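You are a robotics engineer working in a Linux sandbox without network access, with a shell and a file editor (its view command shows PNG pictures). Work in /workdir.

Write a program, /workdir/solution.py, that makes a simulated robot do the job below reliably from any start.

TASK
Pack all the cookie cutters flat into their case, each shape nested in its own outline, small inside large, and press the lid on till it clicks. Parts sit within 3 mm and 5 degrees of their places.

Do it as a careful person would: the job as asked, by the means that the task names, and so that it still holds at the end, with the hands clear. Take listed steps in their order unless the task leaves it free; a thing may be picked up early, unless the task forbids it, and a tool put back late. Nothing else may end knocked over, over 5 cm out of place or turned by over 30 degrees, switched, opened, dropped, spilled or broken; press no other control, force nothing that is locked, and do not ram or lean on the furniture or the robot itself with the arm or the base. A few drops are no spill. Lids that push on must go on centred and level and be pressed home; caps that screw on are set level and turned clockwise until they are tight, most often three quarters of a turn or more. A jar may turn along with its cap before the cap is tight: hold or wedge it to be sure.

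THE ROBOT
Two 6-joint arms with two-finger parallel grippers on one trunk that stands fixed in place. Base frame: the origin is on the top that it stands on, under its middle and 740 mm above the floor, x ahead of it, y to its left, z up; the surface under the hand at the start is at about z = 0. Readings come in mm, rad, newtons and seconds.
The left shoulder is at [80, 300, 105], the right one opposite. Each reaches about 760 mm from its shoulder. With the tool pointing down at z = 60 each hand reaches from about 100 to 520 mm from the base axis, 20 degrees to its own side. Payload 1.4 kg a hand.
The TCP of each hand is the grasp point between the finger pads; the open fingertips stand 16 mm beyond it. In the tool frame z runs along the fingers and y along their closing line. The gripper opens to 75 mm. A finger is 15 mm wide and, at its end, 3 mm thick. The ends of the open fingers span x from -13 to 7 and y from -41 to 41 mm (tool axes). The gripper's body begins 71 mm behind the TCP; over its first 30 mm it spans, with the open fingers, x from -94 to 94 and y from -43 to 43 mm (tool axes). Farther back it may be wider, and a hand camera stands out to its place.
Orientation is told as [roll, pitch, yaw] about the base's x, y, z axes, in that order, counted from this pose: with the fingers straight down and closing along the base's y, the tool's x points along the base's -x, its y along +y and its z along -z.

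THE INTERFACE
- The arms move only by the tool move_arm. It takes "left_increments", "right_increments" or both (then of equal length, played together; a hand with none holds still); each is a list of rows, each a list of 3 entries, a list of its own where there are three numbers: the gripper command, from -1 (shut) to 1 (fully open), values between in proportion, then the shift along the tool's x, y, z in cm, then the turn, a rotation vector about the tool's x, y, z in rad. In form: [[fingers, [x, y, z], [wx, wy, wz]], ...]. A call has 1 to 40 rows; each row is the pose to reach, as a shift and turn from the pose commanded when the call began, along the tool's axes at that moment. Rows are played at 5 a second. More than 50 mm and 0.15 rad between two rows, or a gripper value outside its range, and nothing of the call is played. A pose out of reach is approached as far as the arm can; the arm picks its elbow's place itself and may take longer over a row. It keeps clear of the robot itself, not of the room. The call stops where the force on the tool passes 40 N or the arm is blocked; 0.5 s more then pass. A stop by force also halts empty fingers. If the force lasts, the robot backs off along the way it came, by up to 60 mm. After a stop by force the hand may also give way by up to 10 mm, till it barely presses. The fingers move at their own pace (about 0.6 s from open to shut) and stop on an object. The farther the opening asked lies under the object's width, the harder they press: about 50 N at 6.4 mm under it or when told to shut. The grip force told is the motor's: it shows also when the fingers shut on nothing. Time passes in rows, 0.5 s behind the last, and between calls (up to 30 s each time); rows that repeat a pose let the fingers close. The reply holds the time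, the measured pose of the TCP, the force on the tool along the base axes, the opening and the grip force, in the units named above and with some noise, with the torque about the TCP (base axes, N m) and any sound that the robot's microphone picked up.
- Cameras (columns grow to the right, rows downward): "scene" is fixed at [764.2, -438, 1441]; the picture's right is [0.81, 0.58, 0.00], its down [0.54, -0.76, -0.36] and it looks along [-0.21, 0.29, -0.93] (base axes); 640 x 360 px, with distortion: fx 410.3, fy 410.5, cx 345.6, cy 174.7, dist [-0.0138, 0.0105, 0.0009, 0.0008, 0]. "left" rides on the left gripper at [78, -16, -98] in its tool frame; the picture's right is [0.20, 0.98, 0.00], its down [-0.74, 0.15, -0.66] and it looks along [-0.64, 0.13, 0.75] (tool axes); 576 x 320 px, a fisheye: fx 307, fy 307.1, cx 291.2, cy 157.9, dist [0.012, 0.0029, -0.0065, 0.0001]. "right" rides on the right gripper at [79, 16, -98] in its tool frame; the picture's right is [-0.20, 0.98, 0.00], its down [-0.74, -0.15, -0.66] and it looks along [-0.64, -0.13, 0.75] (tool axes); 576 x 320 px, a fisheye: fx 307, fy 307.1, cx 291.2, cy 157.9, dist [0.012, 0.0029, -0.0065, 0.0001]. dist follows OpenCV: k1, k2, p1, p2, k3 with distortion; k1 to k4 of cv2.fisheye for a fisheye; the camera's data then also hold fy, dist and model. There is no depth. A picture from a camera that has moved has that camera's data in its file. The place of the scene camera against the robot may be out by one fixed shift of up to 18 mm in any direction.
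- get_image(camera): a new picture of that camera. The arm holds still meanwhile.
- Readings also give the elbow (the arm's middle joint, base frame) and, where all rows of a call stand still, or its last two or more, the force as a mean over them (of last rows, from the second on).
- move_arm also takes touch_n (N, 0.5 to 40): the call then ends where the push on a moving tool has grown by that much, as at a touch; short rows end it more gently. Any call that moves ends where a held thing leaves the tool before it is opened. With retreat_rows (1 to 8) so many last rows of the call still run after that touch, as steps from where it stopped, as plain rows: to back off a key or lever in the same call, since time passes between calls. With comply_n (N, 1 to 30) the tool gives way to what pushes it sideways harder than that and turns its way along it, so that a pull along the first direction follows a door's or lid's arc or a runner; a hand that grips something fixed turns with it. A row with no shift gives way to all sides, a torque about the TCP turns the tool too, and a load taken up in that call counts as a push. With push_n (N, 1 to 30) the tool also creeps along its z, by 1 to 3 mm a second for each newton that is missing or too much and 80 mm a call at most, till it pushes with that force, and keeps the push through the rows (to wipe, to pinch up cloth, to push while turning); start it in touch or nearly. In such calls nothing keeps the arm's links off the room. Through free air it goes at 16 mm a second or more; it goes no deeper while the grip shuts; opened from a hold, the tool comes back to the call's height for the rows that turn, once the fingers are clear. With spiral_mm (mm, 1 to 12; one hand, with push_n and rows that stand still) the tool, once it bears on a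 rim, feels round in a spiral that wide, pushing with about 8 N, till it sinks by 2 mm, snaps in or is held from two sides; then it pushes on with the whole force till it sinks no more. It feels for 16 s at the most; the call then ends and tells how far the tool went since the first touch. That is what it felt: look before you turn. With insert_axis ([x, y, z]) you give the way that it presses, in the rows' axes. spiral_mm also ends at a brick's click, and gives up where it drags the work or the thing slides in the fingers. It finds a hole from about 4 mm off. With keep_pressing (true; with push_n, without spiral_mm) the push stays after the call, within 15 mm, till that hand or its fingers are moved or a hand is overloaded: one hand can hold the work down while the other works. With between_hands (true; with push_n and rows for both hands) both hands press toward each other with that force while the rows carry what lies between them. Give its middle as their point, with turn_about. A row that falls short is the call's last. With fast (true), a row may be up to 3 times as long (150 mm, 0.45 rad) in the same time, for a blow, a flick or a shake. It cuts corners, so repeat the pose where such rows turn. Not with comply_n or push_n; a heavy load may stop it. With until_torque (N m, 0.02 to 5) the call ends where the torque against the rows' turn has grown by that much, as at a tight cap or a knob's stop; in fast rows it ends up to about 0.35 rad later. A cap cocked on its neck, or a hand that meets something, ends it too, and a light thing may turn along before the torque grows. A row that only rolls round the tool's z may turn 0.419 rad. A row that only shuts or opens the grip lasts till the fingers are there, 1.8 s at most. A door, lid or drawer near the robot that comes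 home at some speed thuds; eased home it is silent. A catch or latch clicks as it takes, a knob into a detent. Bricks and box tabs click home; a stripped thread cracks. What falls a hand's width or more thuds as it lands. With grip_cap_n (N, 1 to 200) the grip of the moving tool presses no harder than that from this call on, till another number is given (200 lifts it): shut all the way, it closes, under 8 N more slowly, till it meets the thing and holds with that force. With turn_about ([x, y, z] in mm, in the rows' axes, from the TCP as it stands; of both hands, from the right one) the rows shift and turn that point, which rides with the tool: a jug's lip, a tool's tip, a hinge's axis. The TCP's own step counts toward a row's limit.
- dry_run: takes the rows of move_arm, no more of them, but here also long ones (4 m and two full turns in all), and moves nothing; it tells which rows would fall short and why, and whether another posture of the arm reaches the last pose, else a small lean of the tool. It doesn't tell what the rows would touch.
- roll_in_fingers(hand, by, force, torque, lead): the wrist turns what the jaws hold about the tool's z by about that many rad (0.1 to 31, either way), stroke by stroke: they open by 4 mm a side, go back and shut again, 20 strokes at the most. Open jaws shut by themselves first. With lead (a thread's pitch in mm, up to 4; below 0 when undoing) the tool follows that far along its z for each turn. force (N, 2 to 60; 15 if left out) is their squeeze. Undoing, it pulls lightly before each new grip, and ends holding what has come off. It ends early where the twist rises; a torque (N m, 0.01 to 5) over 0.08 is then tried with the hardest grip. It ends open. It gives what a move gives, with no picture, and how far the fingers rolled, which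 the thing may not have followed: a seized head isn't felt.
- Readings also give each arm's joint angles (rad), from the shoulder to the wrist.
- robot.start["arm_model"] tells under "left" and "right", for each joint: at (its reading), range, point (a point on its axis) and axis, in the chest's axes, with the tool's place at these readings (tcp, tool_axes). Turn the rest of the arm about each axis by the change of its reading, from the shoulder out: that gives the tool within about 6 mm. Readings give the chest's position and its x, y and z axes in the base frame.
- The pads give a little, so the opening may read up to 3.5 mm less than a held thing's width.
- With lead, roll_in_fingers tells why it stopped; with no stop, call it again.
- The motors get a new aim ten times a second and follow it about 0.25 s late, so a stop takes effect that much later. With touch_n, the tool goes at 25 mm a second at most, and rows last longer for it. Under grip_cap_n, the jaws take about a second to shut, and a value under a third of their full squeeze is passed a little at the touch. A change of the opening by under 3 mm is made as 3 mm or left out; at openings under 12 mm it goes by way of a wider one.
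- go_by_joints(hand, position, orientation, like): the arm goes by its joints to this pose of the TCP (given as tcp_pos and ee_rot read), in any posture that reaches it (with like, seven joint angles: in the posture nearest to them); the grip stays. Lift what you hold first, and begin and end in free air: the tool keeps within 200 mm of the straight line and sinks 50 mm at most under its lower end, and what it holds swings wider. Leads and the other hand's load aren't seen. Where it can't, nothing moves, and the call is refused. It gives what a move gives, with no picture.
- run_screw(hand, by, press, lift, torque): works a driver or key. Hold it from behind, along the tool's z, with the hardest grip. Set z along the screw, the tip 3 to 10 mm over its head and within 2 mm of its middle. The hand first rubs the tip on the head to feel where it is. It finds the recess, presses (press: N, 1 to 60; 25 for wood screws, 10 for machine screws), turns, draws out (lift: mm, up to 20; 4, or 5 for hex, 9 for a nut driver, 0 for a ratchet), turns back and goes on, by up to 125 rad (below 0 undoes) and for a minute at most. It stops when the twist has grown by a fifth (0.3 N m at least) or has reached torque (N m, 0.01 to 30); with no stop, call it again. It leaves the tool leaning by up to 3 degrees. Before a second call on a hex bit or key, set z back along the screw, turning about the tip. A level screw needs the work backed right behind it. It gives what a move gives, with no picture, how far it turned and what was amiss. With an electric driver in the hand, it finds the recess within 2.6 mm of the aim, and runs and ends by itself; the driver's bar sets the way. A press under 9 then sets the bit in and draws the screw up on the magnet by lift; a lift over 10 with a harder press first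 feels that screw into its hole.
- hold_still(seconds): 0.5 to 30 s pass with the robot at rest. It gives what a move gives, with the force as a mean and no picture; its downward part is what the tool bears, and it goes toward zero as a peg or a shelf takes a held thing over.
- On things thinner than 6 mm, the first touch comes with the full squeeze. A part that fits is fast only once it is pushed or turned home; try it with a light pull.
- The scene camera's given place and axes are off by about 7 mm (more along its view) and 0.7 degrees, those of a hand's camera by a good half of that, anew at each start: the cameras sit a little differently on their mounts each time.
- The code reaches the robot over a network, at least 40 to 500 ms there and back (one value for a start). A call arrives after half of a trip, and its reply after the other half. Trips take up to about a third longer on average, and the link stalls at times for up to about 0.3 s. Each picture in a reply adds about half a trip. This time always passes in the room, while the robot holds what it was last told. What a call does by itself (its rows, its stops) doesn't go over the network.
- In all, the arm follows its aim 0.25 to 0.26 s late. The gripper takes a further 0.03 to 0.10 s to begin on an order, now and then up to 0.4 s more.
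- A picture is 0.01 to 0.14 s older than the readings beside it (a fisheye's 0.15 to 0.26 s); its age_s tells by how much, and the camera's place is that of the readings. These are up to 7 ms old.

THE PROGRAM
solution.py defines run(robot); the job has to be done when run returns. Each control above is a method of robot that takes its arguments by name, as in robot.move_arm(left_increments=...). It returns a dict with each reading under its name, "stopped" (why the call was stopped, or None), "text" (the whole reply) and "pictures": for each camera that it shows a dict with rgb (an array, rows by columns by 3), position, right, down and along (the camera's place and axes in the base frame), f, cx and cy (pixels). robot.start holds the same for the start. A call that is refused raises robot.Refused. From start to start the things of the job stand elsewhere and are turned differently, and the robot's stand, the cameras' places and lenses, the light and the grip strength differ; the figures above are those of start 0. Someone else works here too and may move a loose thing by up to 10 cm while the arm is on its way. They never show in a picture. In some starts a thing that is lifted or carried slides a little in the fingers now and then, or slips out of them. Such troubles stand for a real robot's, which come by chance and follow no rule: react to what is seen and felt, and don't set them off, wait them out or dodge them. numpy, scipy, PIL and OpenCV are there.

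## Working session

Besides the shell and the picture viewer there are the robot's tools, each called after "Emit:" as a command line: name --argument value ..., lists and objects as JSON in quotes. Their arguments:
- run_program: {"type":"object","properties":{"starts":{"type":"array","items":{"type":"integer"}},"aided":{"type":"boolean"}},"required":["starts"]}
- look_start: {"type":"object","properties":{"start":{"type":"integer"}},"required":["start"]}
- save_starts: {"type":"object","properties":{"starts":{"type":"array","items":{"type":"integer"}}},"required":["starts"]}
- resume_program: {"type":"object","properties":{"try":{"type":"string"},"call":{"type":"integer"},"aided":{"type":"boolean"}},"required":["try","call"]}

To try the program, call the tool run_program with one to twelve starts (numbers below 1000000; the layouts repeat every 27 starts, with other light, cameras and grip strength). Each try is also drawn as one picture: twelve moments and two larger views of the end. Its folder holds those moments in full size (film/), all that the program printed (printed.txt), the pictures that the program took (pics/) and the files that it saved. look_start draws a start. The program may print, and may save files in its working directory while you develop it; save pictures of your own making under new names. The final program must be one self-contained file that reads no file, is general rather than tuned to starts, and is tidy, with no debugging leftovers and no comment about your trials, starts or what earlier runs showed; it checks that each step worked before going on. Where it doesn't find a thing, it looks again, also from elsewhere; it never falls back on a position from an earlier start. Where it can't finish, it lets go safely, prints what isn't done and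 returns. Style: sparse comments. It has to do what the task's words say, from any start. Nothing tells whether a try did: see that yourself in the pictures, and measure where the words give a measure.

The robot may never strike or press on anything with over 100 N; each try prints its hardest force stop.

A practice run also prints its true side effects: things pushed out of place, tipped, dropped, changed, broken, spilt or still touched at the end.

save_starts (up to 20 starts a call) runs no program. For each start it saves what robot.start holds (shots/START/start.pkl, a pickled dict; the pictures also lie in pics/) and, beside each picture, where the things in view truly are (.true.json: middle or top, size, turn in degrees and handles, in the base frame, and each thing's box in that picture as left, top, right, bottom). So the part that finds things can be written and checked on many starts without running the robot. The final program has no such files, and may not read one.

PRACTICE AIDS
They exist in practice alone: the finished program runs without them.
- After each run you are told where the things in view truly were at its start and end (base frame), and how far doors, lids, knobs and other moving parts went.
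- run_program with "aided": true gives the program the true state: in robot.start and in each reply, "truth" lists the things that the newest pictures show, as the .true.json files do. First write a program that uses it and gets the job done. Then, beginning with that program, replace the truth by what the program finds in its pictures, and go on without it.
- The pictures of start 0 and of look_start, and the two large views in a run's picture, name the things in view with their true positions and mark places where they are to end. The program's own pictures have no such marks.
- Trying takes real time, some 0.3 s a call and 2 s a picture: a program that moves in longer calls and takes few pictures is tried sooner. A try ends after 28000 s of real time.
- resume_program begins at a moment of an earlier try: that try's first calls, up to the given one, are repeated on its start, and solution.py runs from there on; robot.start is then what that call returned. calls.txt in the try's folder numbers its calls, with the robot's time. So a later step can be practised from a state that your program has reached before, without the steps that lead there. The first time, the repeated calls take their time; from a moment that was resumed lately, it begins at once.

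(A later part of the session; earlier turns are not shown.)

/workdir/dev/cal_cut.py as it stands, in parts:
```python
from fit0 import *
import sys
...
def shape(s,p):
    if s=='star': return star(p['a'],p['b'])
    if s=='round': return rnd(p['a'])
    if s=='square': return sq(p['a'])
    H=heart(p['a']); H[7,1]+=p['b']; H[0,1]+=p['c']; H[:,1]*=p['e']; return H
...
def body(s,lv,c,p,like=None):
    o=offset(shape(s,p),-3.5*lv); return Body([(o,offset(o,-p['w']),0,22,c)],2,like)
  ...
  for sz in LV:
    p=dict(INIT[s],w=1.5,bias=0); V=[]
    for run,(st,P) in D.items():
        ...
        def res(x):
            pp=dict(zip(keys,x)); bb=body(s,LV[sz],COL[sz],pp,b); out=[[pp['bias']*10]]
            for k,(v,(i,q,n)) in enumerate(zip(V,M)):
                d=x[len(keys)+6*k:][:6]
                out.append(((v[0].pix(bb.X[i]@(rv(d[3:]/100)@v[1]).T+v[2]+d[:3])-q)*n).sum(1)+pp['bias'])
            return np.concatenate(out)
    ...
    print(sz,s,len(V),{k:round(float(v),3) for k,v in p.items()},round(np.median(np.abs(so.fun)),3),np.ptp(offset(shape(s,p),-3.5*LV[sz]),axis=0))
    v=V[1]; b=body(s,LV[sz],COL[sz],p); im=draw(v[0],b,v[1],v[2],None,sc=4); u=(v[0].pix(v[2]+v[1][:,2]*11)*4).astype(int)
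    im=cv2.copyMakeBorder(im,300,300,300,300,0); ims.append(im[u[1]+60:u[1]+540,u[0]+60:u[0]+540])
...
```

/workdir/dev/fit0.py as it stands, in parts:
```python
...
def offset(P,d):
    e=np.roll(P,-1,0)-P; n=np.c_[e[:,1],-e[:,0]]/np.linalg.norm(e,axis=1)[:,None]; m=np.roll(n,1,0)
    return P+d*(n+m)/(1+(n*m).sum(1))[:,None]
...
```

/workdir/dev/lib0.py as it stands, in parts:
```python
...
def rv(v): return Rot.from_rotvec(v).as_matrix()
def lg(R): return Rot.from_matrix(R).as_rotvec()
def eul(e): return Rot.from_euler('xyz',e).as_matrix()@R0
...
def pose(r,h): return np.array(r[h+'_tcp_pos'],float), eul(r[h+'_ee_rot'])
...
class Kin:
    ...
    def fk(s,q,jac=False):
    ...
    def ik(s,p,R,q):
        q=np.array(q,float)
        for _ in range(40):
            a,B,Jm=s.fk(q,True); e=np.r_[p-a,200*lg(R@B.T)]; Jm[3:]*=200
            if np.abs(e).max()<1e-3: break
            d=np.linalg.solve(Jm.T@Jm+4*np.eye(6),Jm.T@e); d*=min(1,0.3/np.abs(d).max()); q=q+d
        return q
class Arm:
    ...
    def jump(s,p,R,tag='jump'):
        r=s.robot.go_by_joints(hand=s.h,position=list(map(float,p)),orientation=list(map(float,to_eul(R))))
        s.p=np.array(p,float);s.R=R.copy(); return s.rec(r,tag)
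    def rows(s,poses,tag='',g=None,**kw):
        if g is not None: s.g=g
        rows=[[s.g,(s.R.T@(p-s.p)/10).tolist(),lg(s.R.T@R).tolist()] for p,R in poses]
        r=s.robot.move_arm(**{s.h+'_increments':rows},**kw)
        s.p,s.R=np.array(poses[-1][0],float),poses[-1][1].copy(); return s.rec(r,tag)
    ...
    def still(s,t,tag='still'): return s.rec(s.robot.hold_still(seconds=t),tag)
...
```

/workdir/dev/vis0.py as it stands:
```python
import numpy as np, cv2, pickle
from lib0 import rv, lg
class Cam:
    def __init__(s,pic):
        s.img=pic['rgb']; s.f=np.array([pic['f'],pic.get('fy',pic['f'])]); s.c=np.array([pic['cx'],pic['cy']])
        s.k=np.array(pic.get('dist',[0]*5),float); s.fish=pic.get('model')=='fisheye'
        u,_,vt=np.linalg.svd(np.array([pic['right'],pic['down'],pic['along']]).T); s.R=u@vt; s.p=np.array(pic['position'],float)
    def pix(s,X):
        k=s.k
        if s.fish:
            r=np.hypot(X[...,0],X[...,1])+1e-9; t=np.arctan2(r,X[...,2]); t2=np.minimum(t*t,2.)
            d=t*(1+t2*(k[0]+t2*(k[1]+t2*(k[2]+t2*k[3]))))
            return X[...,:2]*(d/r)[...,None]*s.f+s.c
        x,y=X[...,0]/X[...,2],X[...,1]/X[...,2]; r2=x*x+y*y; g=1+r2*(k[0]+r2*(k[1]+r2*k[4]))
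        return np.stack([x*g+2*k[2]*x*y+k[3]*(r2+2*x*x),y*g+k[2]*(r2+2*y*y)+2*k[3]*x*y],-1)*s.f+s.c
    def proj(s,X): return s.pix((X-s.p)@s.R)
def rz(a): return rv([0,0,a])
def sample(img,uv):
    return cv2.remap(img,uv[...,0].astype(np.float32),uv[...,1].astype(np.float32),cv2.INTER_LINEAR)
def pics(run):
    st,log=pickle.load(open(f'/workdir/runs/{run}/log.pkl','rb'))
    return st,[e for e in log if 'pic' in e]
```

View /tmp/a.png

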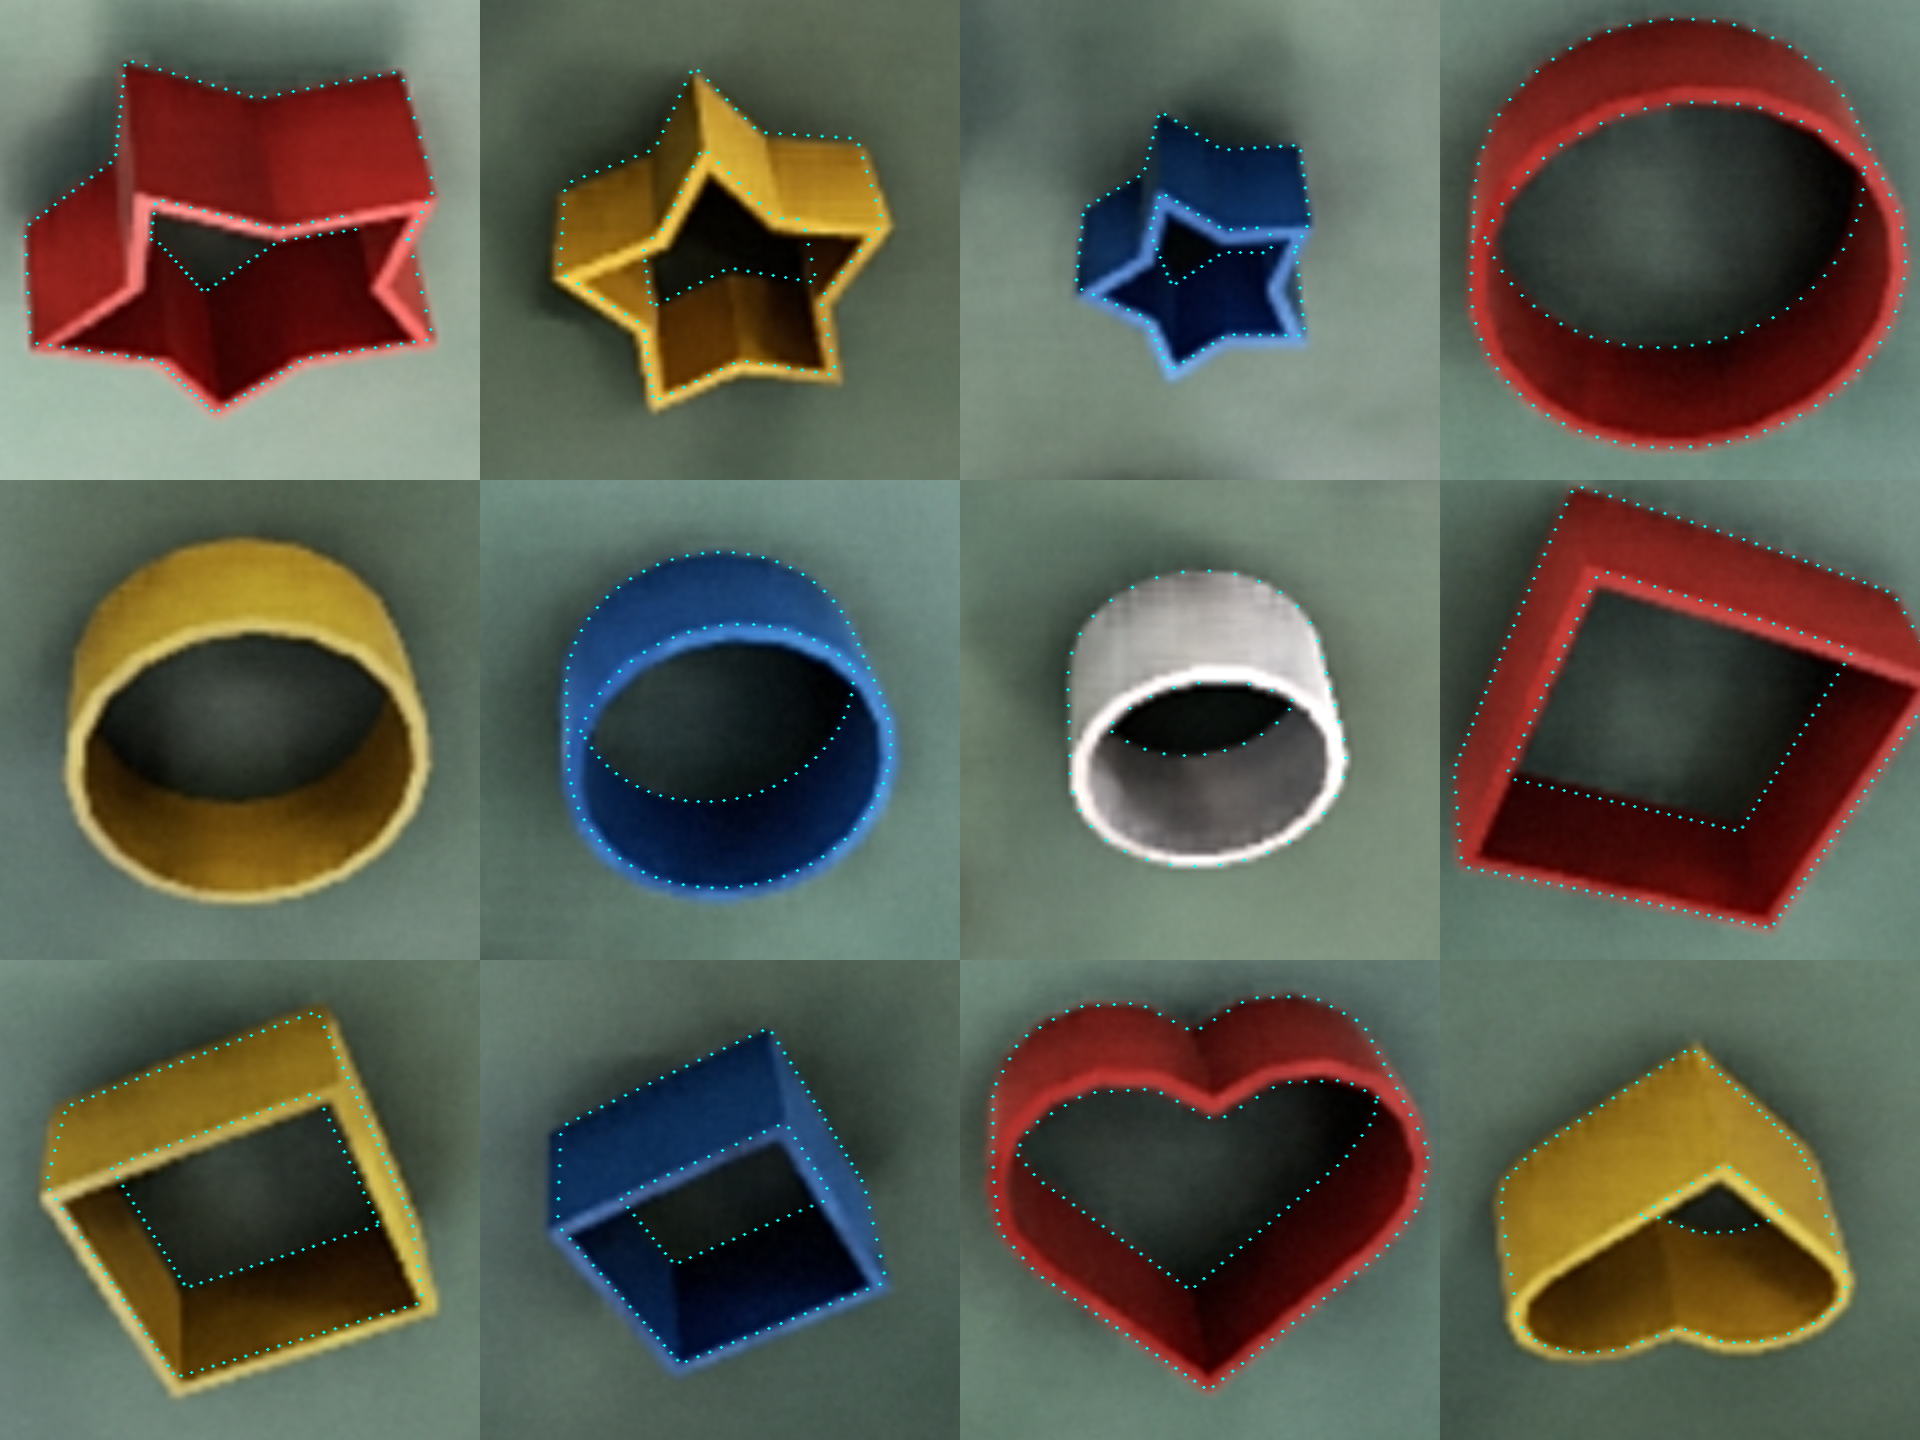

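```bash
cd /workdir/dev; cat > fit1.py <<'E'
import numpy as np, cv2
from vis0 import *
from fit0 import offset,star,rnd,sq,heart,finger_mask
from scipy.optimize import least_squares
HUE={'red':[1,-.6,-.6],'yellow':[.5,.5,-1.2],'blue':[-1.2,0,1],'brown':[-.33,-.33,-.33],'white':[.5,0,.5],'case':[.6,0,.4]}
class Body:
    def __init__(s,rings,step=2.5,like=None):
        F=[];W=[];s.counts=[];ci=0
        def pts(P):
            nonlocal ci
            e=np.roll(P,-1,0)-P; L=np.linalg.norm(e,axis=1); t=e/L[:,None]
            cnt=np.maximum(1,((L-1.5)/step).astype(int)) if like is None else like.counts[ci]; ci+=1; s.counts.append(cnt)
            i=np.repeat(np.arange(len(P)),cnt); f=np.concatenate([(np.arange(k)+.5)/k for k in cnt]); f=.5+(f-.5)*(1-1.5/np.maximum(L[i],1.5))
            return P[i]+e[i]*f[:,None],t[i],np.c_[t[i,1],-t[i,0]],np.c_[t[:,1],-t[:,0]]
        def add(p,z,t,n,n2,w,c,ri):
            o=np.zeros((len(p),1)); up=lambda v:np.c_[v,o] if np.ndim(v)==2 else o+v
            F.append(np.c_[p,o+z,up(t),up(n),up(n2),o+w,o+HUE[c],o+ri])
        for ri,(outer,w,z0,z1,c) in enumerate(rings):
            band=c not in('brown',)
            if band:
                p,t,n,_=pts(offset(outer,-w/2)); add(p,z1,t,n,[0,0,1],w,c,ri)
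            for P,side in ((outer,1),(offset(outer,-w),-1)):
                W.append(np.c_[P,np.roll(P,-1,0),np.tile([z0,z1],(len(P),1))])
                if c=='case' and side<0: continue
                p,t,n,ns=pts(P)
                add(p,z0,t,side*n,[0,0,-1],0,c,ri)
                if not band: add(p,z1,t,side*n,[0,0,1],0,c,ri)
                elif side>0:
                    for f in (.15,.3,.45,.6,.75): add(P,z0+f*(z1-z0),[0,0,1],ns,np.roll(ns,1,0),0,c,ri)
        F=np.vstack(F); s.X,s.T,s.N,s.N2,s.w,s.hue,s.ring=F[:,:3],F[:,3:6],F[:,6:9],F[:,9:12],F[:,12],F[:,13:16],F[:,16].astype(int)
        W=np.vstack(W); s.A,s.B,s.Z=W[:,:2],W[:,2:4],W[:,4:]
    def hits(s,C,X,hi):
        D=X-C; e=s.B-s.A; w=s.A-C[:2]
        den=np.outer(D[:,0],e[:,1])-np.outer(D[:,1],e[:,0]); den[np.abs(den)<1e-9]=1e-9
        t=(w[:,0]*e[:,1]-w[:,1]*e[:,0])/den; u=(np.outer(D[:,1],w[:,0])-np.outer(D[:,0],w[:,1]))/den
        z=C[2]+t*D[:,2:]
        return ((u>=0)&(u<=1)&(t>0)&(t<hi)&(z>s.Z[:,0])&(z<s.Z[:,1])).any(1)
    def outline(s,C):
        V=C-s.X; a=(V*s.N).sum(1)>0; b=(V*s.N2).sum(1)>0; band=s.w>0
        i=np.flatnonzero((a!=b)|band); band=band[i]; out=s.N[i]+s.N2[i]*~band[:,None]
        m=np.cross(s.T[i],V[i]); m/=np.linalg.norm(m,axis=1)[:,None]; m*=np.sign((m*out).sum(1))[:,None]
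        ok=np.where(band,~s.hits(C,s.X[i],.995),~s.hits(C,s.X[i]+.7*m,2)&~s.hits(C,s.X[i]-.7*m,.96))
        return i[ok],m[ok]
SIG=1.15
def measure(cam,body,R,t,L,fm=None):
    i,m=body.outline(-R.T@t)
    Xc=body.X[i]@R.T+t; uv=cam.pix(Xc); n=(cam.pix(Xc+body.T[i]@R.T*.1)-uv)[:,::-1]*[1,-1]; n/=np.linalg.norm(n,axis=1)[:,None]
    n*=np.sign(((cam.pix(Xc+.1*m@R.T)-uv)*n).sum(1))[:,None]
    hw=np.abs(((cam.pix(Xc+(body.N[i]*body.w[i,None]/2)@R.T)-uv)*n).sum(1))
    h,w=cam.img.shape[:2]; ok=(uv>L+4).all(1)&(uv<[w-L-5,h-L-5]).all(1)
    i,uv,n,hw=i[ok],uv[ok],n[ok],hw[ok]; band=body.w[i]>0
    if len(i)==0: return i,uv,n
    D=np.arange(-L-.5,L+.51,.5); S=np.arange(-L-7,L+7.01,.5); tg=n[:,::-1]*[1,-1]
    im=cam.img.astype(np.float32); U=uv[:,None]+S[None,:,None]*n[:,None]
    pr=sum(cv2.remap(im,(U+k*tg[:,None]).astype(np.float32),None,cv2.INTER_CUBIC) for k in(-1,0,1))/3
    g=np.gradient(pr,.5,axis=1); hw=np.where(band,np.maximum(hw,.9),0)
    x=S[None,None]-D[None,:,None]; G=lambda c:np.exp(-.5*((x-c[:,None,None])/SIG)**2)/np.sqrt(2*SIG*np.sqrt(np.pi))
    a=G(hw)@g; b=G(-hw)@g; rho=np.where(band,np.exp(-(hw/SIG)**2),0)[:,None]
    E=np.where(band[:,None],((a*a+b*b).sum(2)-2*rho*(a*b).sum(2))/(1-rho**2+1e-6),(a*a).sum(2))
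    hue=body.hue[i][:,None]; c=(pr*hue).sum(2)[:,13:-13]; ah=(a*hue).sum(2); bh=(b*hue).sum(2)
    gate=np.where(band[:,None],np.clip((bh-ah)/np.sqrt(E+1),0,1)*np.clip(c/(c.max(1,keepdims=True).clip(8)),0,1)**2,np.clip(-ah/np.sqrt(E+1)*3,0,1))
    pk=(E[:,1:-1]>=E[:,:-2])&(E[:,1:-1]>E[:,2:])
    sc=np.where(pk,(np.sqrt(E)*gate)[:,1:-1],0)*np.exp(-.5*(D[1:-1]/L)**2); j=sc.argmax(1)+1; r=np.arange(len(j))
    u,v,z=E[r,j-1],E[r,j],E[r,j+1]; d=(D[j]+.25*(u-z)/(u-2*v+z-1e-6)).clip(-L-.5,L+.5)
    ok=sc.max(1)>7
    q=uv+d[:,None]*n
    if fm is not None: p=np.round(q).astype(int); ok&=fm[p[:,1],p[:,0]]==0
    return i[ok],q[ok],n[ok]
def fit(cam,body,R,t,Ls=(12,12,8,8,5,5,3,3,2,2),fm=None):
    for L in Ls:
        i,q,n=measure(cam,body,R,t,L,fm)
        if len(i)<12: return None
        for it in range(3):
            Y=body.X[i]@R.T; f=lambda Z:((cam.pix(Z)-q)*n).sum(1)
            r=f(Y+t); G=np.stack([(f(Y+t+.01*e)-r)/.01 for e in np.eye(3)],1)
            Jm=np.c_[G,np.cross(Y,G)]
            w=1/(1+(r/(L/5))**2); H=(Jm*w[:,None]).T@Jm+np.diag([.02]*3+[300]*3)*(L>3)
            d=-np.linalg.solve(H,Jm.T@(w*r)); t=t+d[:3]; R=rv(d[3:])@R
    return R,t,(i,q,n),r
from fit0 import draw
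def shift_search(cam,body,R,t,fm,rad=40):
    im=cam.img.astype(np.float32); i,m=body.outline(-R.T@t); best=None; g=np.arange(-rad,rad+1,2)
    keep=(body.w[i]==0)|((-R.T@t-body.X[i])*body.N[i]).sum(1).__lt__(0); i,m=i[keep],m[keep]
    for yaw in (-.06,-.03,0,.03,.06):
        Rr=R@rz(yaw); Xc=body.X[i]@Rr.T+t; uv=cam.pix(Xc); n=cam.pix(Xc+.1*m@Rr.T)-uv; n/=np.linalg.norm(n,axis=1)[:,None]
        S=np.zeros((len(g),len(g)))
        for c in np.unique(body.hue[i],axis=0):
            ch=cv2.GaussianBlur(im@-c.astype(np.float32),(0,0),2); gx=cv2.Sobel(ch,-1,1,0)/8*(1-fm); gy=cv2.Sobel(ch,-1,0,1)/8*(1-fm)
            k=(body.hue[i]==c).all(1); U=(uv[k][:,None]+np.stack(np.meshgrid(g,g),-1).reshape(-1,2)[None]).astype(np.float32)
            S+=np.clip(sample(gx,U)*n[k,:1]+sample(gy,U)*n[k,1:],-10,10).sum(0).reshape(S.shape)
        a,b=np.unravel_index(S.argmax(),S.shape)
        if best is None or S.max()>best[0]: best=(S.max(),g[b],g[a],Rr)
    W=rv([-best[2]/cam.f[1],best[1]/cam.f[0],0]); return W@best[3],W@t
E
sed -i 's/from fit0 import \*/from fit1 import */; s/Body(\[(o,offset(o,-p\[.w.\]),0,22,c)\],2,like)/Body([(o,1.5,0,22,c)],2,like)/; s/p=dict(INIT\[s\],w=1.5,bias=0)/p=dict(INIT[s],bias=0)/; s/+pp\[.bias.\])/+pp["bias"]*(b.w[i]==0))/; s/pp\[.bias.\]\*10/pp["bias"]*.1/; s/v\[2\],None,sc=4/v[2],M[1][1],sc=4/' cal_cut.py; time python3 cal_cut.py
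```

```text
large star 3 {'a': 31.841, 'b': 0.585, 'bias': 0.406} 0.13 [60.57 57.6 ]
medium star 3 {'a': 32.317, 'b': 0.585, 'bias': 0.836} 0.15 [49.3  46.89]
small star 3 {'a': 32.24, 'b': 0.577, 'bias': 0.501} 0.149 [36.49 34.71]
large round 6 {'a': 30.501, 'bias': 0.691} 0.203 [61. 61.]
medium round 6 {'a': 31.157, 'bias': 0.406} 0.278 [55.28 55.28]
small round 3 {'a': 31.88, 'bias': 0.356} 0.236 [49.69 49.69]
tiny round 3 {'a': 30.227, 'bias': 0.69} 0.118 [39.35 39.35]
large square 6 {'a': 26.051, 'bias': 0.855} 0.136 [52.1 52.1]
medium square 6 {'a': 25.693, 'bias': 0.663} 0.124 [44.39 44.39]
small square 6 {'a': 25.216, 'bias': 0.407} 0.151 [36.43 36.43]
large heart 6 {'a': 35.226, 'b': -0.003, 'c': -0.331, 'e': 0.986, 'bias': 0.493} 0.157 [58.93 53.93]
medium heart 6 {'a': 35.005, 'b': -0.246, 'c': -0.099, 'e': 0.991, 'bias': 0.636} 0.156 [51.56 45.19]
small heart 6 {'a': 34.787, 'b': -0.442, 'c': -0.452, 'e': 0.979, 'bias': 0.715} 0.139 [44.2  36.13]
real	0m13.450s
user	0m19.128s
sys	0m0.638s
```

View /tmp/a.png

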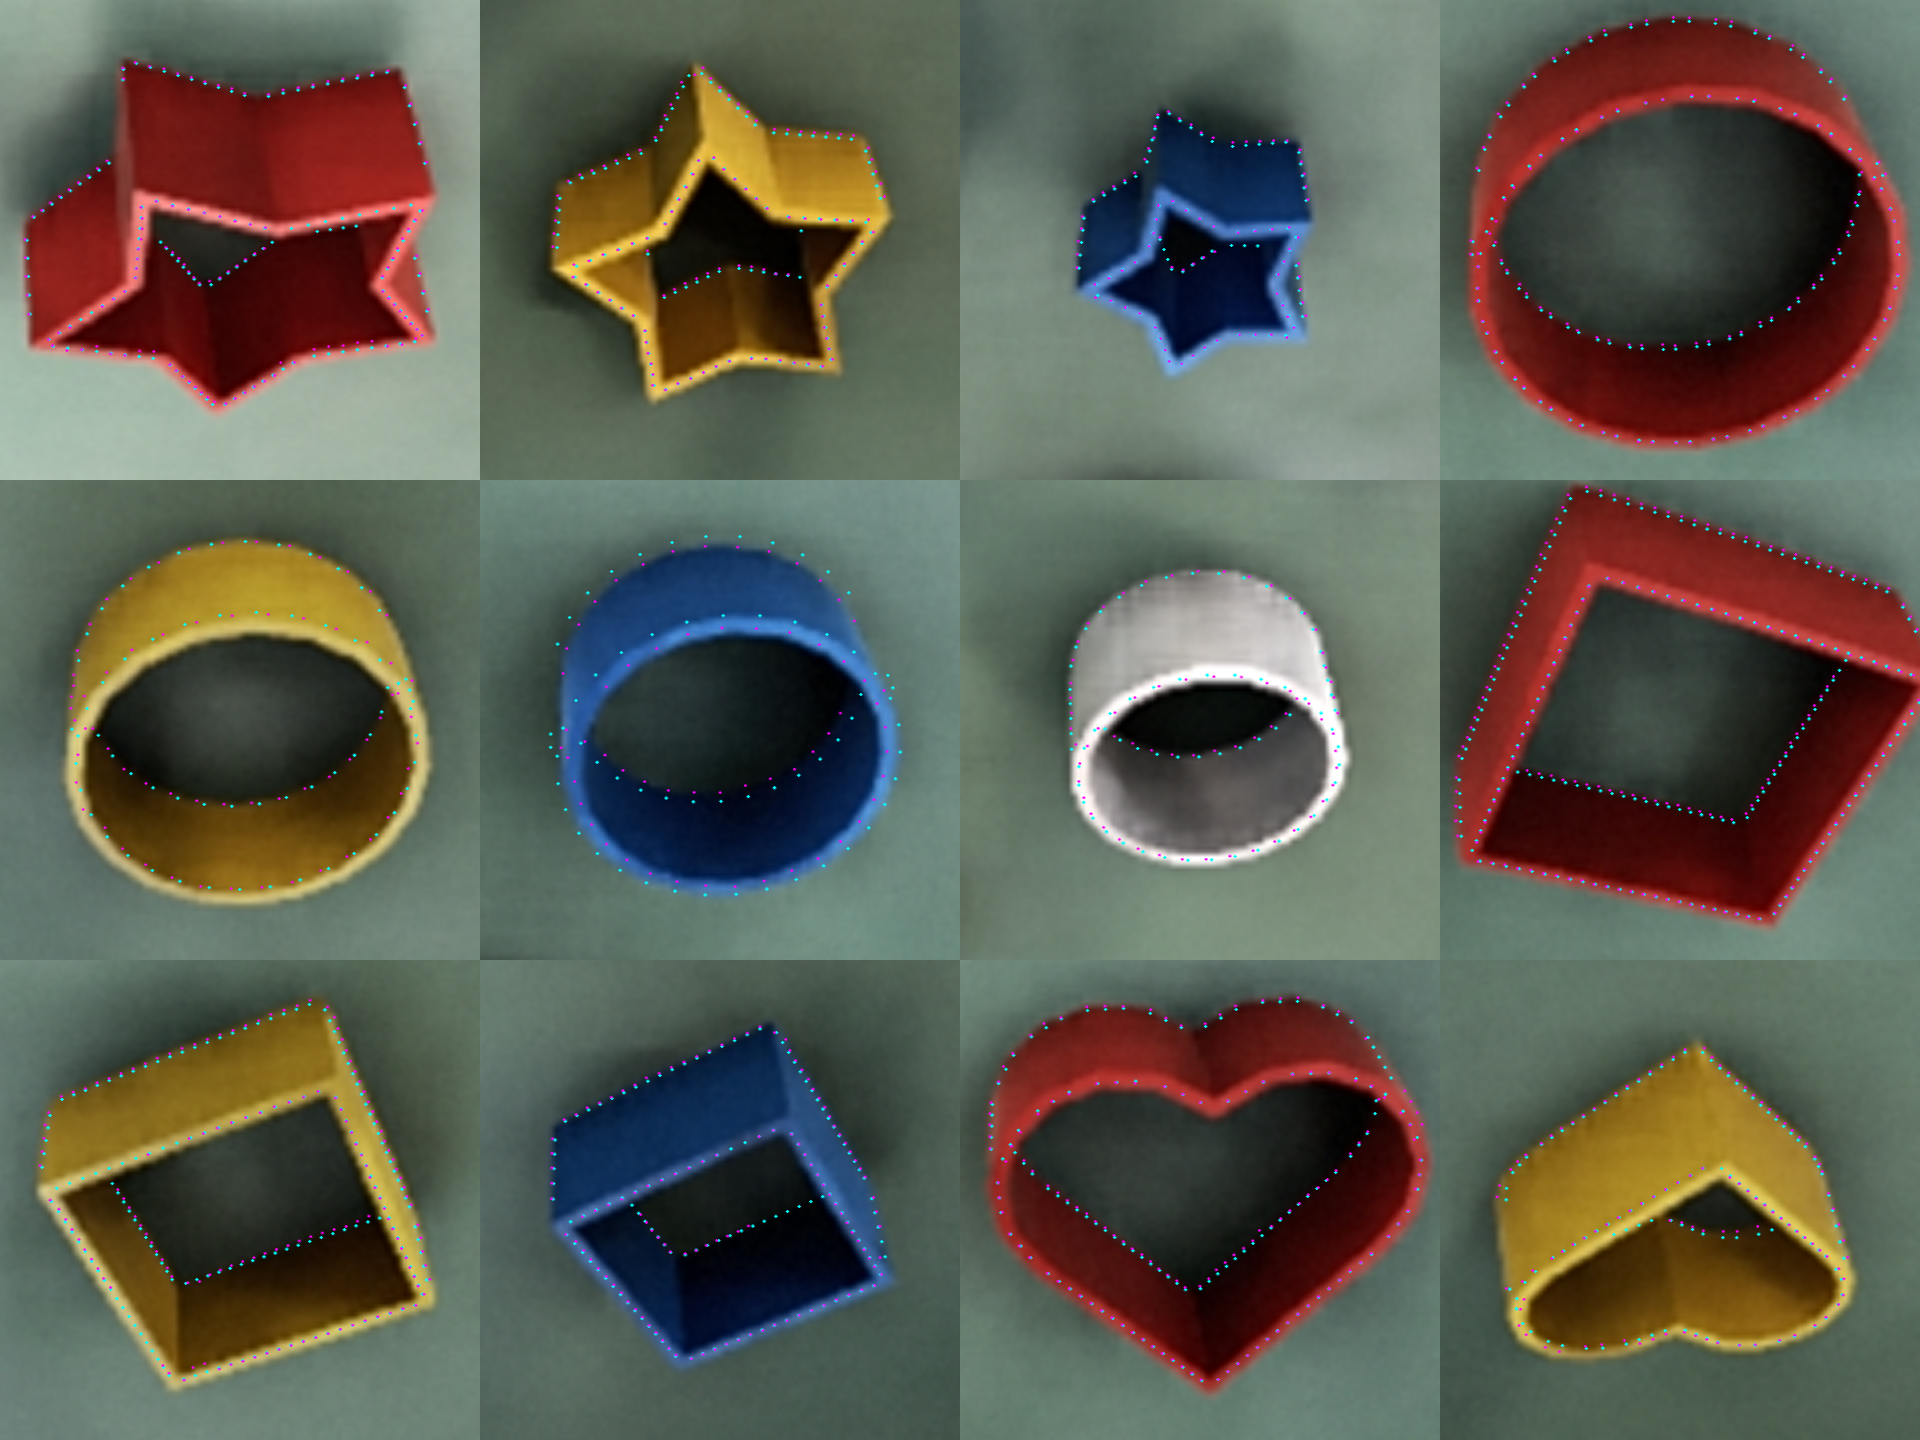

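```bash
cd /workdir/dev; sed -i 's/Body(\[(o,1.5,0,22,c)\],2,like)/Body([(o,2.0,0,22,c)],2,like)/; s/out=\[\[pp/out=[.1*x[len(keys):],[pp/' cal_cut.py; sed -i 's/np.diag(\[.02\]\*3+\[300\]\*3)\*(L>3)/np.diag([.02]*3+[300]*3)*(1 if L>3 else .3)/' fit1.py; python3 cal_cut.py; python3 - <<'E'
from fit1 import *
st,P=pics('006_start1'); 
T=[]
for i in (4,1,41):
    im=P[i]['pic']['rgb'][20:180,220:410,::-1]; T.append(cv2.resize(im,None,fx=3.4,fy=3.4,interpolation=cv2.INTER_LANCZOS4))
a=cv2.imread('/tmp/a.png'); b=np.hstack(T)[:,:1920]; cv2.imwrite('/tmp/a.png',np.vstack([a[480:960],b]))
E
```

```text
large star 3 {'a': 31.942, 'b': 0.591, 'bias': -0.073} 0.07 [60.76 57.78]
medium star 3 {'a': 32.241, 'b': 0.589, 'bias': 0.136} 0.101 [49.26 46.85]
small star 3 {'a': 32.068, 'b': 0.589, 'bias': -0.002} 0.109 [36.87 35.06]
large round 6 {'a': 30.305, 'bias': 0.155} 0.135 [60.61 60.61]
medium round 6 {'a': 30.419, 'bias': 0.176} 0.132 [53.8 53.8]
small round 3 {'a': 30.532, 'bias': 0.076} 0.153 [47. 47.]
tiny round 3 {'a': 30.065, 'bias': 0.164} 0.08 [39.03 39.03]
large square 6 {'a': 25.564, 'bias': -0.016} 0.082 [51.13 51.13]
medium square 6 {'a': 25.706, 'bias': 0.163} 0.074 [44.41 44.41]
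small square 6 {'a': 25.459, 'bias': 0.095} 0.078 [36.92 36.92]
large heart 6 {'a': 34.748, 'b': 0.123, 'c': -0.021, 'e': 0.995, 'bias': -0.03} 0.12 [58.13 53.41]
medium heart 6 {'a': 34.598, 'b': -0.111, 'c': 0.01, 'e': 1.0, 'bias': -0.031} 0.088 [50.88 44.94]
small heart 6 {'a': 35.158, 'b': -0.294, 'c': -0.309, 'e': 0.985, 'bias': 0.043} 0.09 [44.82 36.87]
```

View /tmp/a.png

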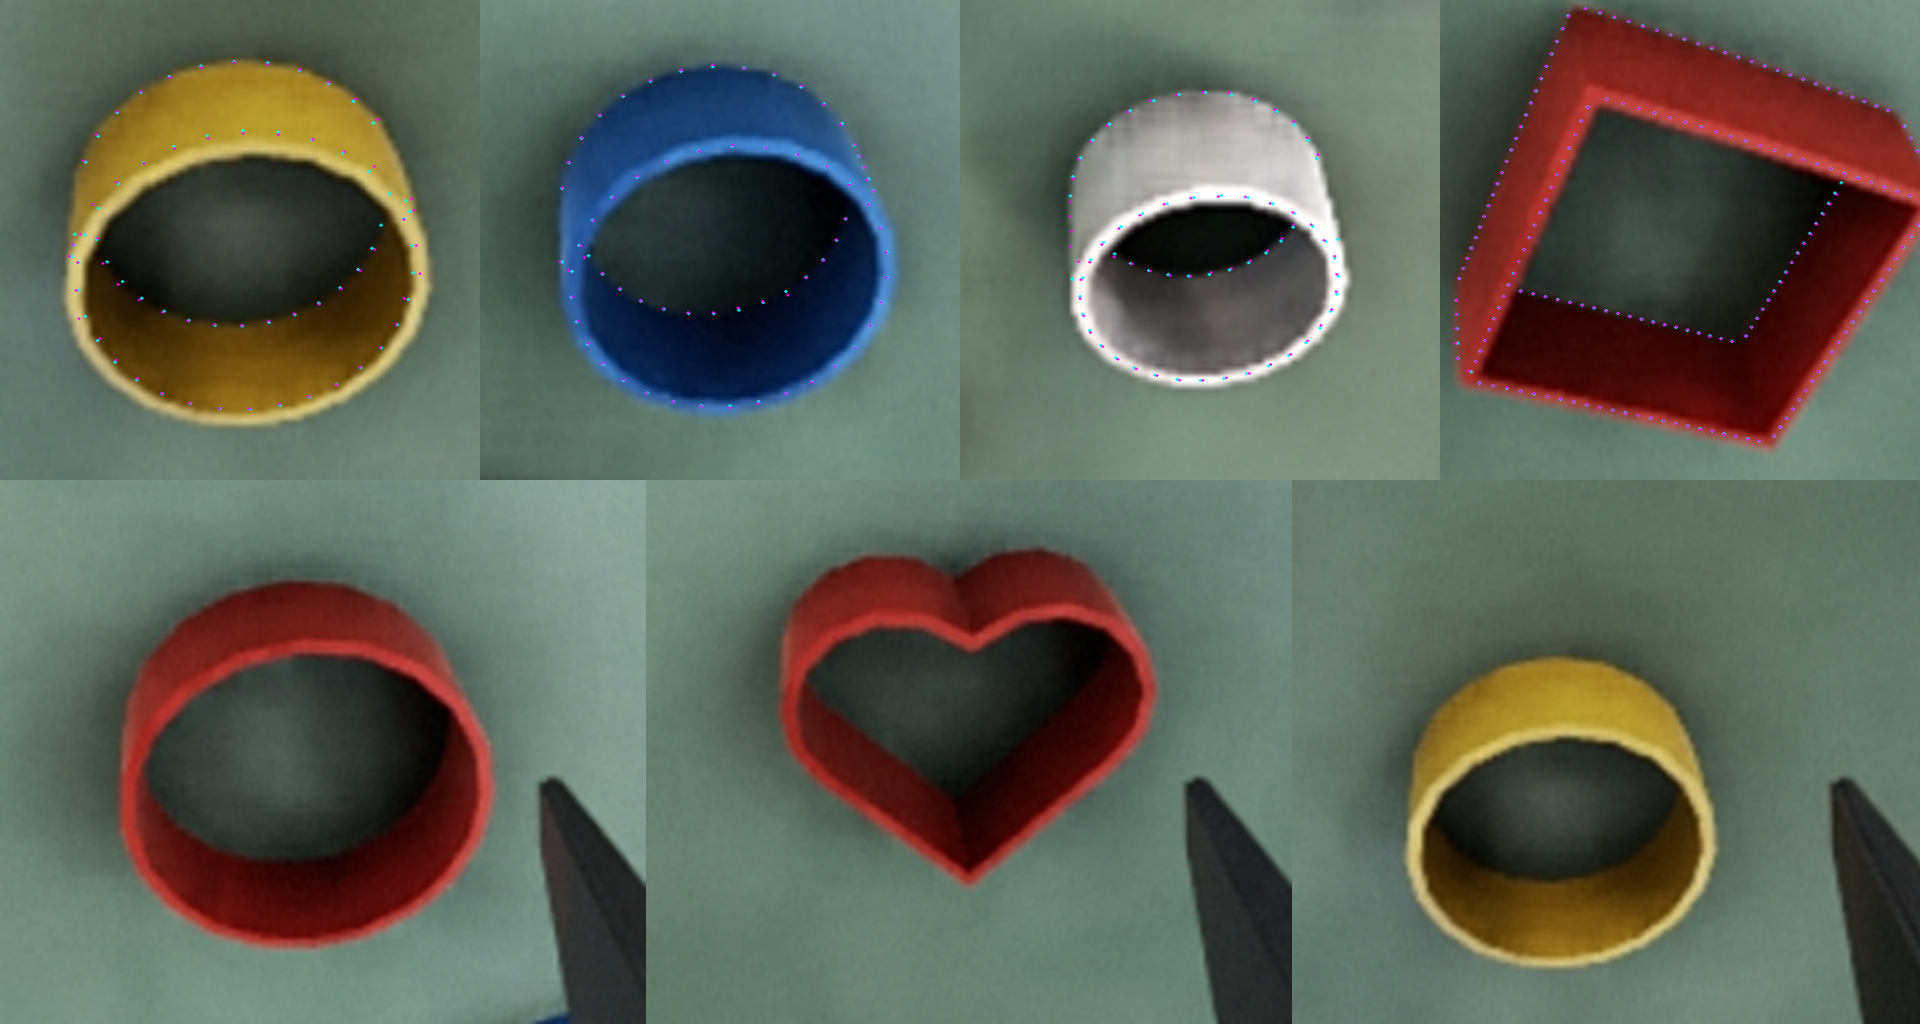

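```bash
cd /workdir; python3 - <<'E'
import sys; sys.path.insert(0,'dev')
from lib0 import *
np.set_printoptions(precision=2,suppress=True,linewidth=200)
st,log=pickle.load(open('runs/006_start24/log.pkl','rb')); k=Kin(st,'right')
E=[]
for e in log:
    if 'pic' in e: continue
    q=np.array(e['right_joint angles'])[J]; p,R=pose(e,'right'); a,B=k.fk(q)
    E.append(np.r_[p-a,lg(R@B.T)*1000,(k.ik(p,R,q)-k.ik(e['cp'],e['cR'],q))*1000])
E=np.array(E); print(E.mean(0),E.std(0),np.abs(E).max(0),sep='\n')
E
cat > solution.py <<'E'
import sys; sys.path.insert(0,'/workdir/dev')
from lib0 import *
def run(robot):
    log=[]; a=Arm(robot,'right',log); k=a.k
    a.jump([440,-200,90],eul([0,0,0.2]))
    def qm(): return k.ik(*pose(a.r,'right'),a.q())
    mid=np.array([0,3,5,-3,0,0])*1e-3
    a.still(.5)
    q0=qm()
    def play(Q,tag):
        q=qm(); a.rows([k.fk(x) for x in Q],tag); return (qm()-q)*1000
    try:
      for j,us in ((0,(4,6,8,10,14,20)),(1,(20,26,32,38,44)),(2,(14,18,22,26,32)),(3,(10,13,16,19,24)),(4,(8,12,16,20,26)),(5,(8,12,16,20,26))):
        e=np.eye(6)[j]
        for n in (1,4):
          out=[]
          for u in us:
            for sg in (1,-1):
                q=qm()-mid
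                d=play([q+sg*u*1e-3*e]*n+[q+sg*max(0,u-us[0])*.7e-3*e]*2,'n'); out.append('%+d:%5.1f(%.0f)'%(sg*u,d[j],np.abs(np.delete(d,j)).max()))
          print('J',j+1,'n',n,' '.join(out))
    finally:
        pickle.dump((robot.start,log),open('log.pkl','wb'))
E
```

```text
[ 0.01 -0.01  0.11  0.06 -0.19 -0.09 -2.09  2.96  1.1   1.72  0.14  5.37]
[ 0.21  0.24  0.24  0.81  1.19  0.95  4.04 18.87 14.14  8.54  4.71 11.03]
[ 0.63  0.58  0.69  2.49  3.5   2.35  7.99 37.69 30.78 18.79  8.81 20.89]
```

Emit:
run_program --starts '[0,2]'

```text
start 0: the program ran to its end; ended at 195 s after 126 calls; force stops 0; side effects: none; picture: runs/007_start0/film.png
truly, at the start (base frame, mm): large star cutter middle [208.0, 167.0, 11.0], turned 174.0 degrees; medium star cutter middle [325.0, -356.0, 11.0], turned -27.0 degrees; small star cutter middle [585.0, -144.0, 11.0], turned -52.0 degrees; large heart cutter middle [501.0, -429.0, 11.0], turned -73.0 degrees; medium heart cutter middle [331.0, -25.0, 11.0], turned 37.0 degrees; small heart cutter middle [649.0, -197.0, 11.0], turned -175.0 degrees; large round cutter middle [610.0, -498.0, 11.0], turned -43.0 degrees; medium round cutter middle [231.0, -176.0, 11.0], turned -63.0 degrees; small round cutter middle [622.0, -373.0, 11.0], turned -83.0 degrees; tiny round cutter middle [184.0, -65.0, 11.0], turned -57.0 degrees; large square cutter middle [708.0, -286.0, 11.0], turned -104.0 degrees; medium square cutter middle [106.0, -161.0, 11.0], turned -46.0 degrees; small square cutter middle [299.0, -119.0, 11.0], turned 46.0 degrees; cutter case lid middle [805.0, -118.0, 21.0], turned 120.0 degrees; cookie cutter case middle [438.0, -198.0, 18.0], turned -45.0 degrees
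truly, at the end (base frame, mm): large star cutter middle [208.0, 167.0, 11.0], turned 174.0 degrees; medium star cutter middle [325.0, -356.0, 11.0], turned -27.0 degrees; small star cutter middle [585.0, -144.0, 11.0], turned -52.0 degrees; large heart cutter middle [501.0, -429.0, 11.0], turned -73.0 degrees; medium heart cutter middle [331.0, -25.0, 11.0], turned 37.0 degrees; small heart cutter middle [649.0, -197.0, 11.0], turned -175.0 degrees; large round cutter middle [610.0, -498.0, 11.0], turned -43.0 degrees; medium round cutter middle [231.0, -176.0, 11.0], turned -63.0 degrees; small round cutter middle [622.0, -373.0, 11.0], turned -83.0 degrees; tiny round cutter middle [184.0, -65.0, 11.0], turned -57.0 degrees; large square cutter middle [708.0, -286.0, 11.0], turned -104.0 degrees; small square cutter middle [299.0, -119.0, 11.0], turned 46.0 degrees; cutter case lid middle [805.0, -118.0, 21.0], turned 120.0 degrees; cookie cutter case middle [438.0, -198.0, 18.0], turned -45.0 degrees
J 1 n 1 +4:  1.1(3) -4: -0.2(0) +6: -0.3(2) -6: -1.5(1) +8:  1.4(3) -8: -1.2(5) +10:  3.3(1) -10: -3.1(4) +14:  3.1(1) -14: -4.7(2) +20:  9.0(1) -20: -9.6(3)
J 1 n 4 +4:  0.8(1) -4: -0.8(1) +6:  0.2(1) -6: -1.2(1) +8:  1.2(1) -8: -2.5(2) +10:  2.2(9) -10: -4.0(3) +14:  3.3(2) -14: -9.3(0) +20:  9.2(3) -20:-14.0(2)
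J 2 n 1 +20: -0.2(3) -20: -3.0(4) +26:  2.9(4) -26: -1.8(2) +32:  0.3(1) -32: -3.0(12) +38:  2.6(3) -38: -9.7(4) +44:  5.7(5) -44:-12.5(6)
J 2 n 4 +20:  1.5(2) -20:  0.0(1) +26:  1.4(2) -26: -0.8(8) +32: 11.3(1) -32: -9.0(1) +38:  6.1(4) -38: -9.0(3) +44: 30.9(5) -44:-26.6(5)
J 3 n 1 +14:  0.3(2) -14: -6.1(2) +18: -0.3(1) -18:  1.4(2) +22:  2.7(2) -22: -2.3(1) +26:  3.5(1) -26:  1.9(2) +32: 20.5(1) -32:  0.9(1)
J 3 n 4 +14: 10.5(2) -14:  5.0(4) +18:  2.0(3) -18: -7.8(1) +22:  6.7(1) -22: -4.8(1) +26:  9.4(2) -26:-19.2(2) +32: 14.8(1) -32: -6.3(1)
J 4 n 1 +10:  1.2(1) -10: -1.0(1) +13:  5.9(1) -13:  1.4(3) +16:  6.5(2) -16: -2.3(1) +19:  7.9(0) -19: -1.7(1) +24: 13.8(1) -24: -3.5(2)
J 4 n 4 +10:  2.6(1) -10:  0.7(1) +13:  1.2(0) -13: -4.1(3) +16:  6.4(4) -16: -8.7(4) +19:  5.0(3) -19: -0.1(2) +24: 18.9(1) -24: -2.2(5)
J 5 n 1 +8:  0.1(1) -8: -0.0(2) +12:  1.0(1) -12: -0.9(2) +16:  3.0(2) -16: -2.0(1) +20:  3.9(4) -20: -4.0(2) +26:  6.0(2) -26: -5.9(2)
J 5 n 4 +8: -0.1(1) -8:  0.0(0) +12:  1.9(1) -12: -2.0(1) +16:  4.0(1) -16: -1.9(3) +20:  4.9(8) -20: -6.0(4) +26: 14.0(1) -26:-10.9(3)
J 6 n 1 +8: -1.1(1) -8:  1.1(7) +12: -0.7(3) -12:  0.5(2) +16:  0.5(1) -16: -1.0(4) +20:  4.3(1) -20: -4.5(2) +26:  5.8(1) -26: -5.9(1)
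J 6 n 4 +8:  1.0(1) -8:  0.5(1) +12: -0.5(1) -12:  0.0(0) +16:  6.4(2) -16: -8.4(2) +20:  5.3(2) -20: -4.9(5) +26: 15.5(1) -26:-13.0(1)

start 2: the program ran to its end; ended at 199 s after 126 calls; force stops 0; side effects: none; picture: runs/007_start2/film.png
truly, at the start (base frame, mm): large star cutter middle [250.0, 119.0, 11.0], turned -176.0 degrees; medium star cutter middle [527.0, 11.0, 11.0], turned -171.0 degrees; small star cutter middle [562.0, -84.0, 11.0], turned -107.0 degrees; large heart cutter middle [358.0, -500.0, 11.0], turned -63.0 degrees; medium heart cutter middle [327.0, 0.0, 11.0], turned -99.0 degrees; small heart cutter middle [349.0, -369.0, 11.0], turned 28.0 degrees; large round cutter middle [699.0, -522.0, 11.0], turned 41.0 degrees; medium round cutter middle [218.0, -321.0, 11.0], turned 50.0 degrees; small round cutter middle [497.0, -611.0, 11.0], turned -85.0 degrees; tiny round cutter middle [243.0, -214.0, 11.0], turned 21.0 degrees; large square cutter middle [526.0, -408.0, 11.0], turned 173.0 degrees; medium square cutter middle [208.0, -66.0, 11.0], turned -147.0 degrees; small square cutter middle [434.0, 27.0, 11.0], turned -71.0 degrees; cutter case lid middle [742.0, -263.0, 21.0], turned 69.0 degrees; cookie cutter case middle [438.0, -198.0, 18.0], turned -45.0 degrees
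truly, at the end (base frame, mm): large star cutter middle [250.0, 119.0, 11.0], turned -176.0 degrees; medium star cutter middle [527.0, 11.0, 11.0], turned -171.0 degrees; small star cutter middle [562.0, -84.0, 11.0], turned -107.0 degrees; large heart cutter middle [358.0, -500.0, 11.0], turned -63.0 degrees; medium heart cutter middle [327.0, 0.0, 11.0], turned -99.0 degrees; small heart cutter middle [349.0, -369.0, 11.0], turned 28.0 degrees; large round cutter middle [699.0, -522.0, 11.0], turned 41.0 degrees; medium round cutter middle [218.0, -321.0, 11.0], turned 50.0 degrees; small round cutter middle [497.0, -611.0, 11.0], turned -85.0 degrees; tiny round cutter middle [243.0, -214.0, 11.0], turned 21.0 degrees; large square cutter middle [526.0, -408.0, 11.0], turned 173.0 degrees; medium square cutter middle [208.0, -66.0, 11.0], turned -147.0 degrees; small square cutter middle [434.0, 27.0, 11.0], turned -71.0 degrees; cutter case lid middle [742.0, -263.0, 21.0], turned 69.0 degrees; cookie cutter case middle [438.0, -198.0, 18.0], turned -45.0 degrees
J 1 n 1 +4:  2.5(2) -4:  0.6(4) +6:  1.4(1) -6: -0.7(3) +8:  0.9(1) -8: -3.1(2) +10:  2.9(4) -10: -2.9(0) +14:  3.4(3) -14: -3.8(2) +20:  5.2(2) -20: -9.0(2)
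J 1 n 4 +4:  1.2(1) -4:  0.2(1) +6:  1.6(4) -6: -1.1(5) +8:  1.7(7) -8: -3.2(5) +10:  3.5(3) -10: -4.2(1) +14:  6.8(3) -14: -5.2(2) +20: 10.6(1) -20:-12.0(1)
J 2 n 1 +20: -0.5(1) -20: -0.2(1) +26:  0.7(2) -26: -1.9(2) +32:  0.8(1) -32: -0.5(2) +38:  2.4(2) -38: -4.1(2) +44:  7.9(5) -44: -4.0(1)
J 2 n 4 +20: -0.3(3) -20: -1.0(1) +26:  1.6(2) -26: -1.2(2) +32:  1.3(1) -32:-10.5(1) +38: 11.4(2) -38:-11.6(3) +44: 20.9(3) -44:-17.8(1)
J 3 n 1 +14:  5.2(1) -14: -0.2(2) +18:  0.6(0) -18: -0.6(1) +22:  0.5(2) -22: -4.6(2) +26:  5.7(2) -26: -3.1(1) +32:  9.6(2) -32:-11.8(2)
J 3 n 4 +14: -1.3(4) -14:  2.4(2) +18:  1.4(1) -18: -7.7(2) +22: -0.2(2) -22:-17.1(2) +26: 11.1(3) -26:-14.4(1) +32: 14.4(2) -32:-22.6(1)
J 4 n 1 +10:  6.3(2) -10:  1.3(1) +13:  6.0(0) -13: -1.8(0) +16:  4.3(1) -16: -1.8(0) +19:  8.6(2) -19: -1.8(2) +24:  9.3(2) -24: -6.2(1)
J 4 n 4 +10:  3.7(2) -10:  2.4(7) +13:  9.2(2) -13: -5.2(1) +16: 14.9(1) -16: -4.1(2) +19:  8.4(2) -19: -4.3(2) +24:  9.5(2) -24:-12.3(1)
J 5 n 1 +8: -0.0(2) -8: -1.9(2) +12:  1.9(4) -12: -1.9(3) +16:  2.0(1) -16: -2.0(1) +20:  4.9(3) -20: -3.1(1) +26:  7.9(1) -26: -7.9(2)
J 5 n 4 +8: -0.1(2) -8: -0.1(1) +12:  2.0(1) -12: -2.2(5) +16:  5.0(2) -16: -1.9(2) +20: 10.9(3) -20: -4.0(0) +26: 13.0(1) -26:-13.1(2)
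J 6 n 1 +8: -0.7(1) -8:  0.0(0) +12:  0.9(1) -12: -3.7(0) +16:  1.4(5) -16: -1.8(5) +20:  4.0(0) -20:-10.1(3) +26:  4.4(1) -26:-12.5(3)
J 6 n 4 +8:  1.7(1) -8: -1.5(1) +12: -0.5(0) -12: -2.8(0) +16:  4.6(0) -16:-10.2(2) +20:  8.1(3) -20:-10.7(1) +26: 14.3(4) -26:-17.2(1)
```

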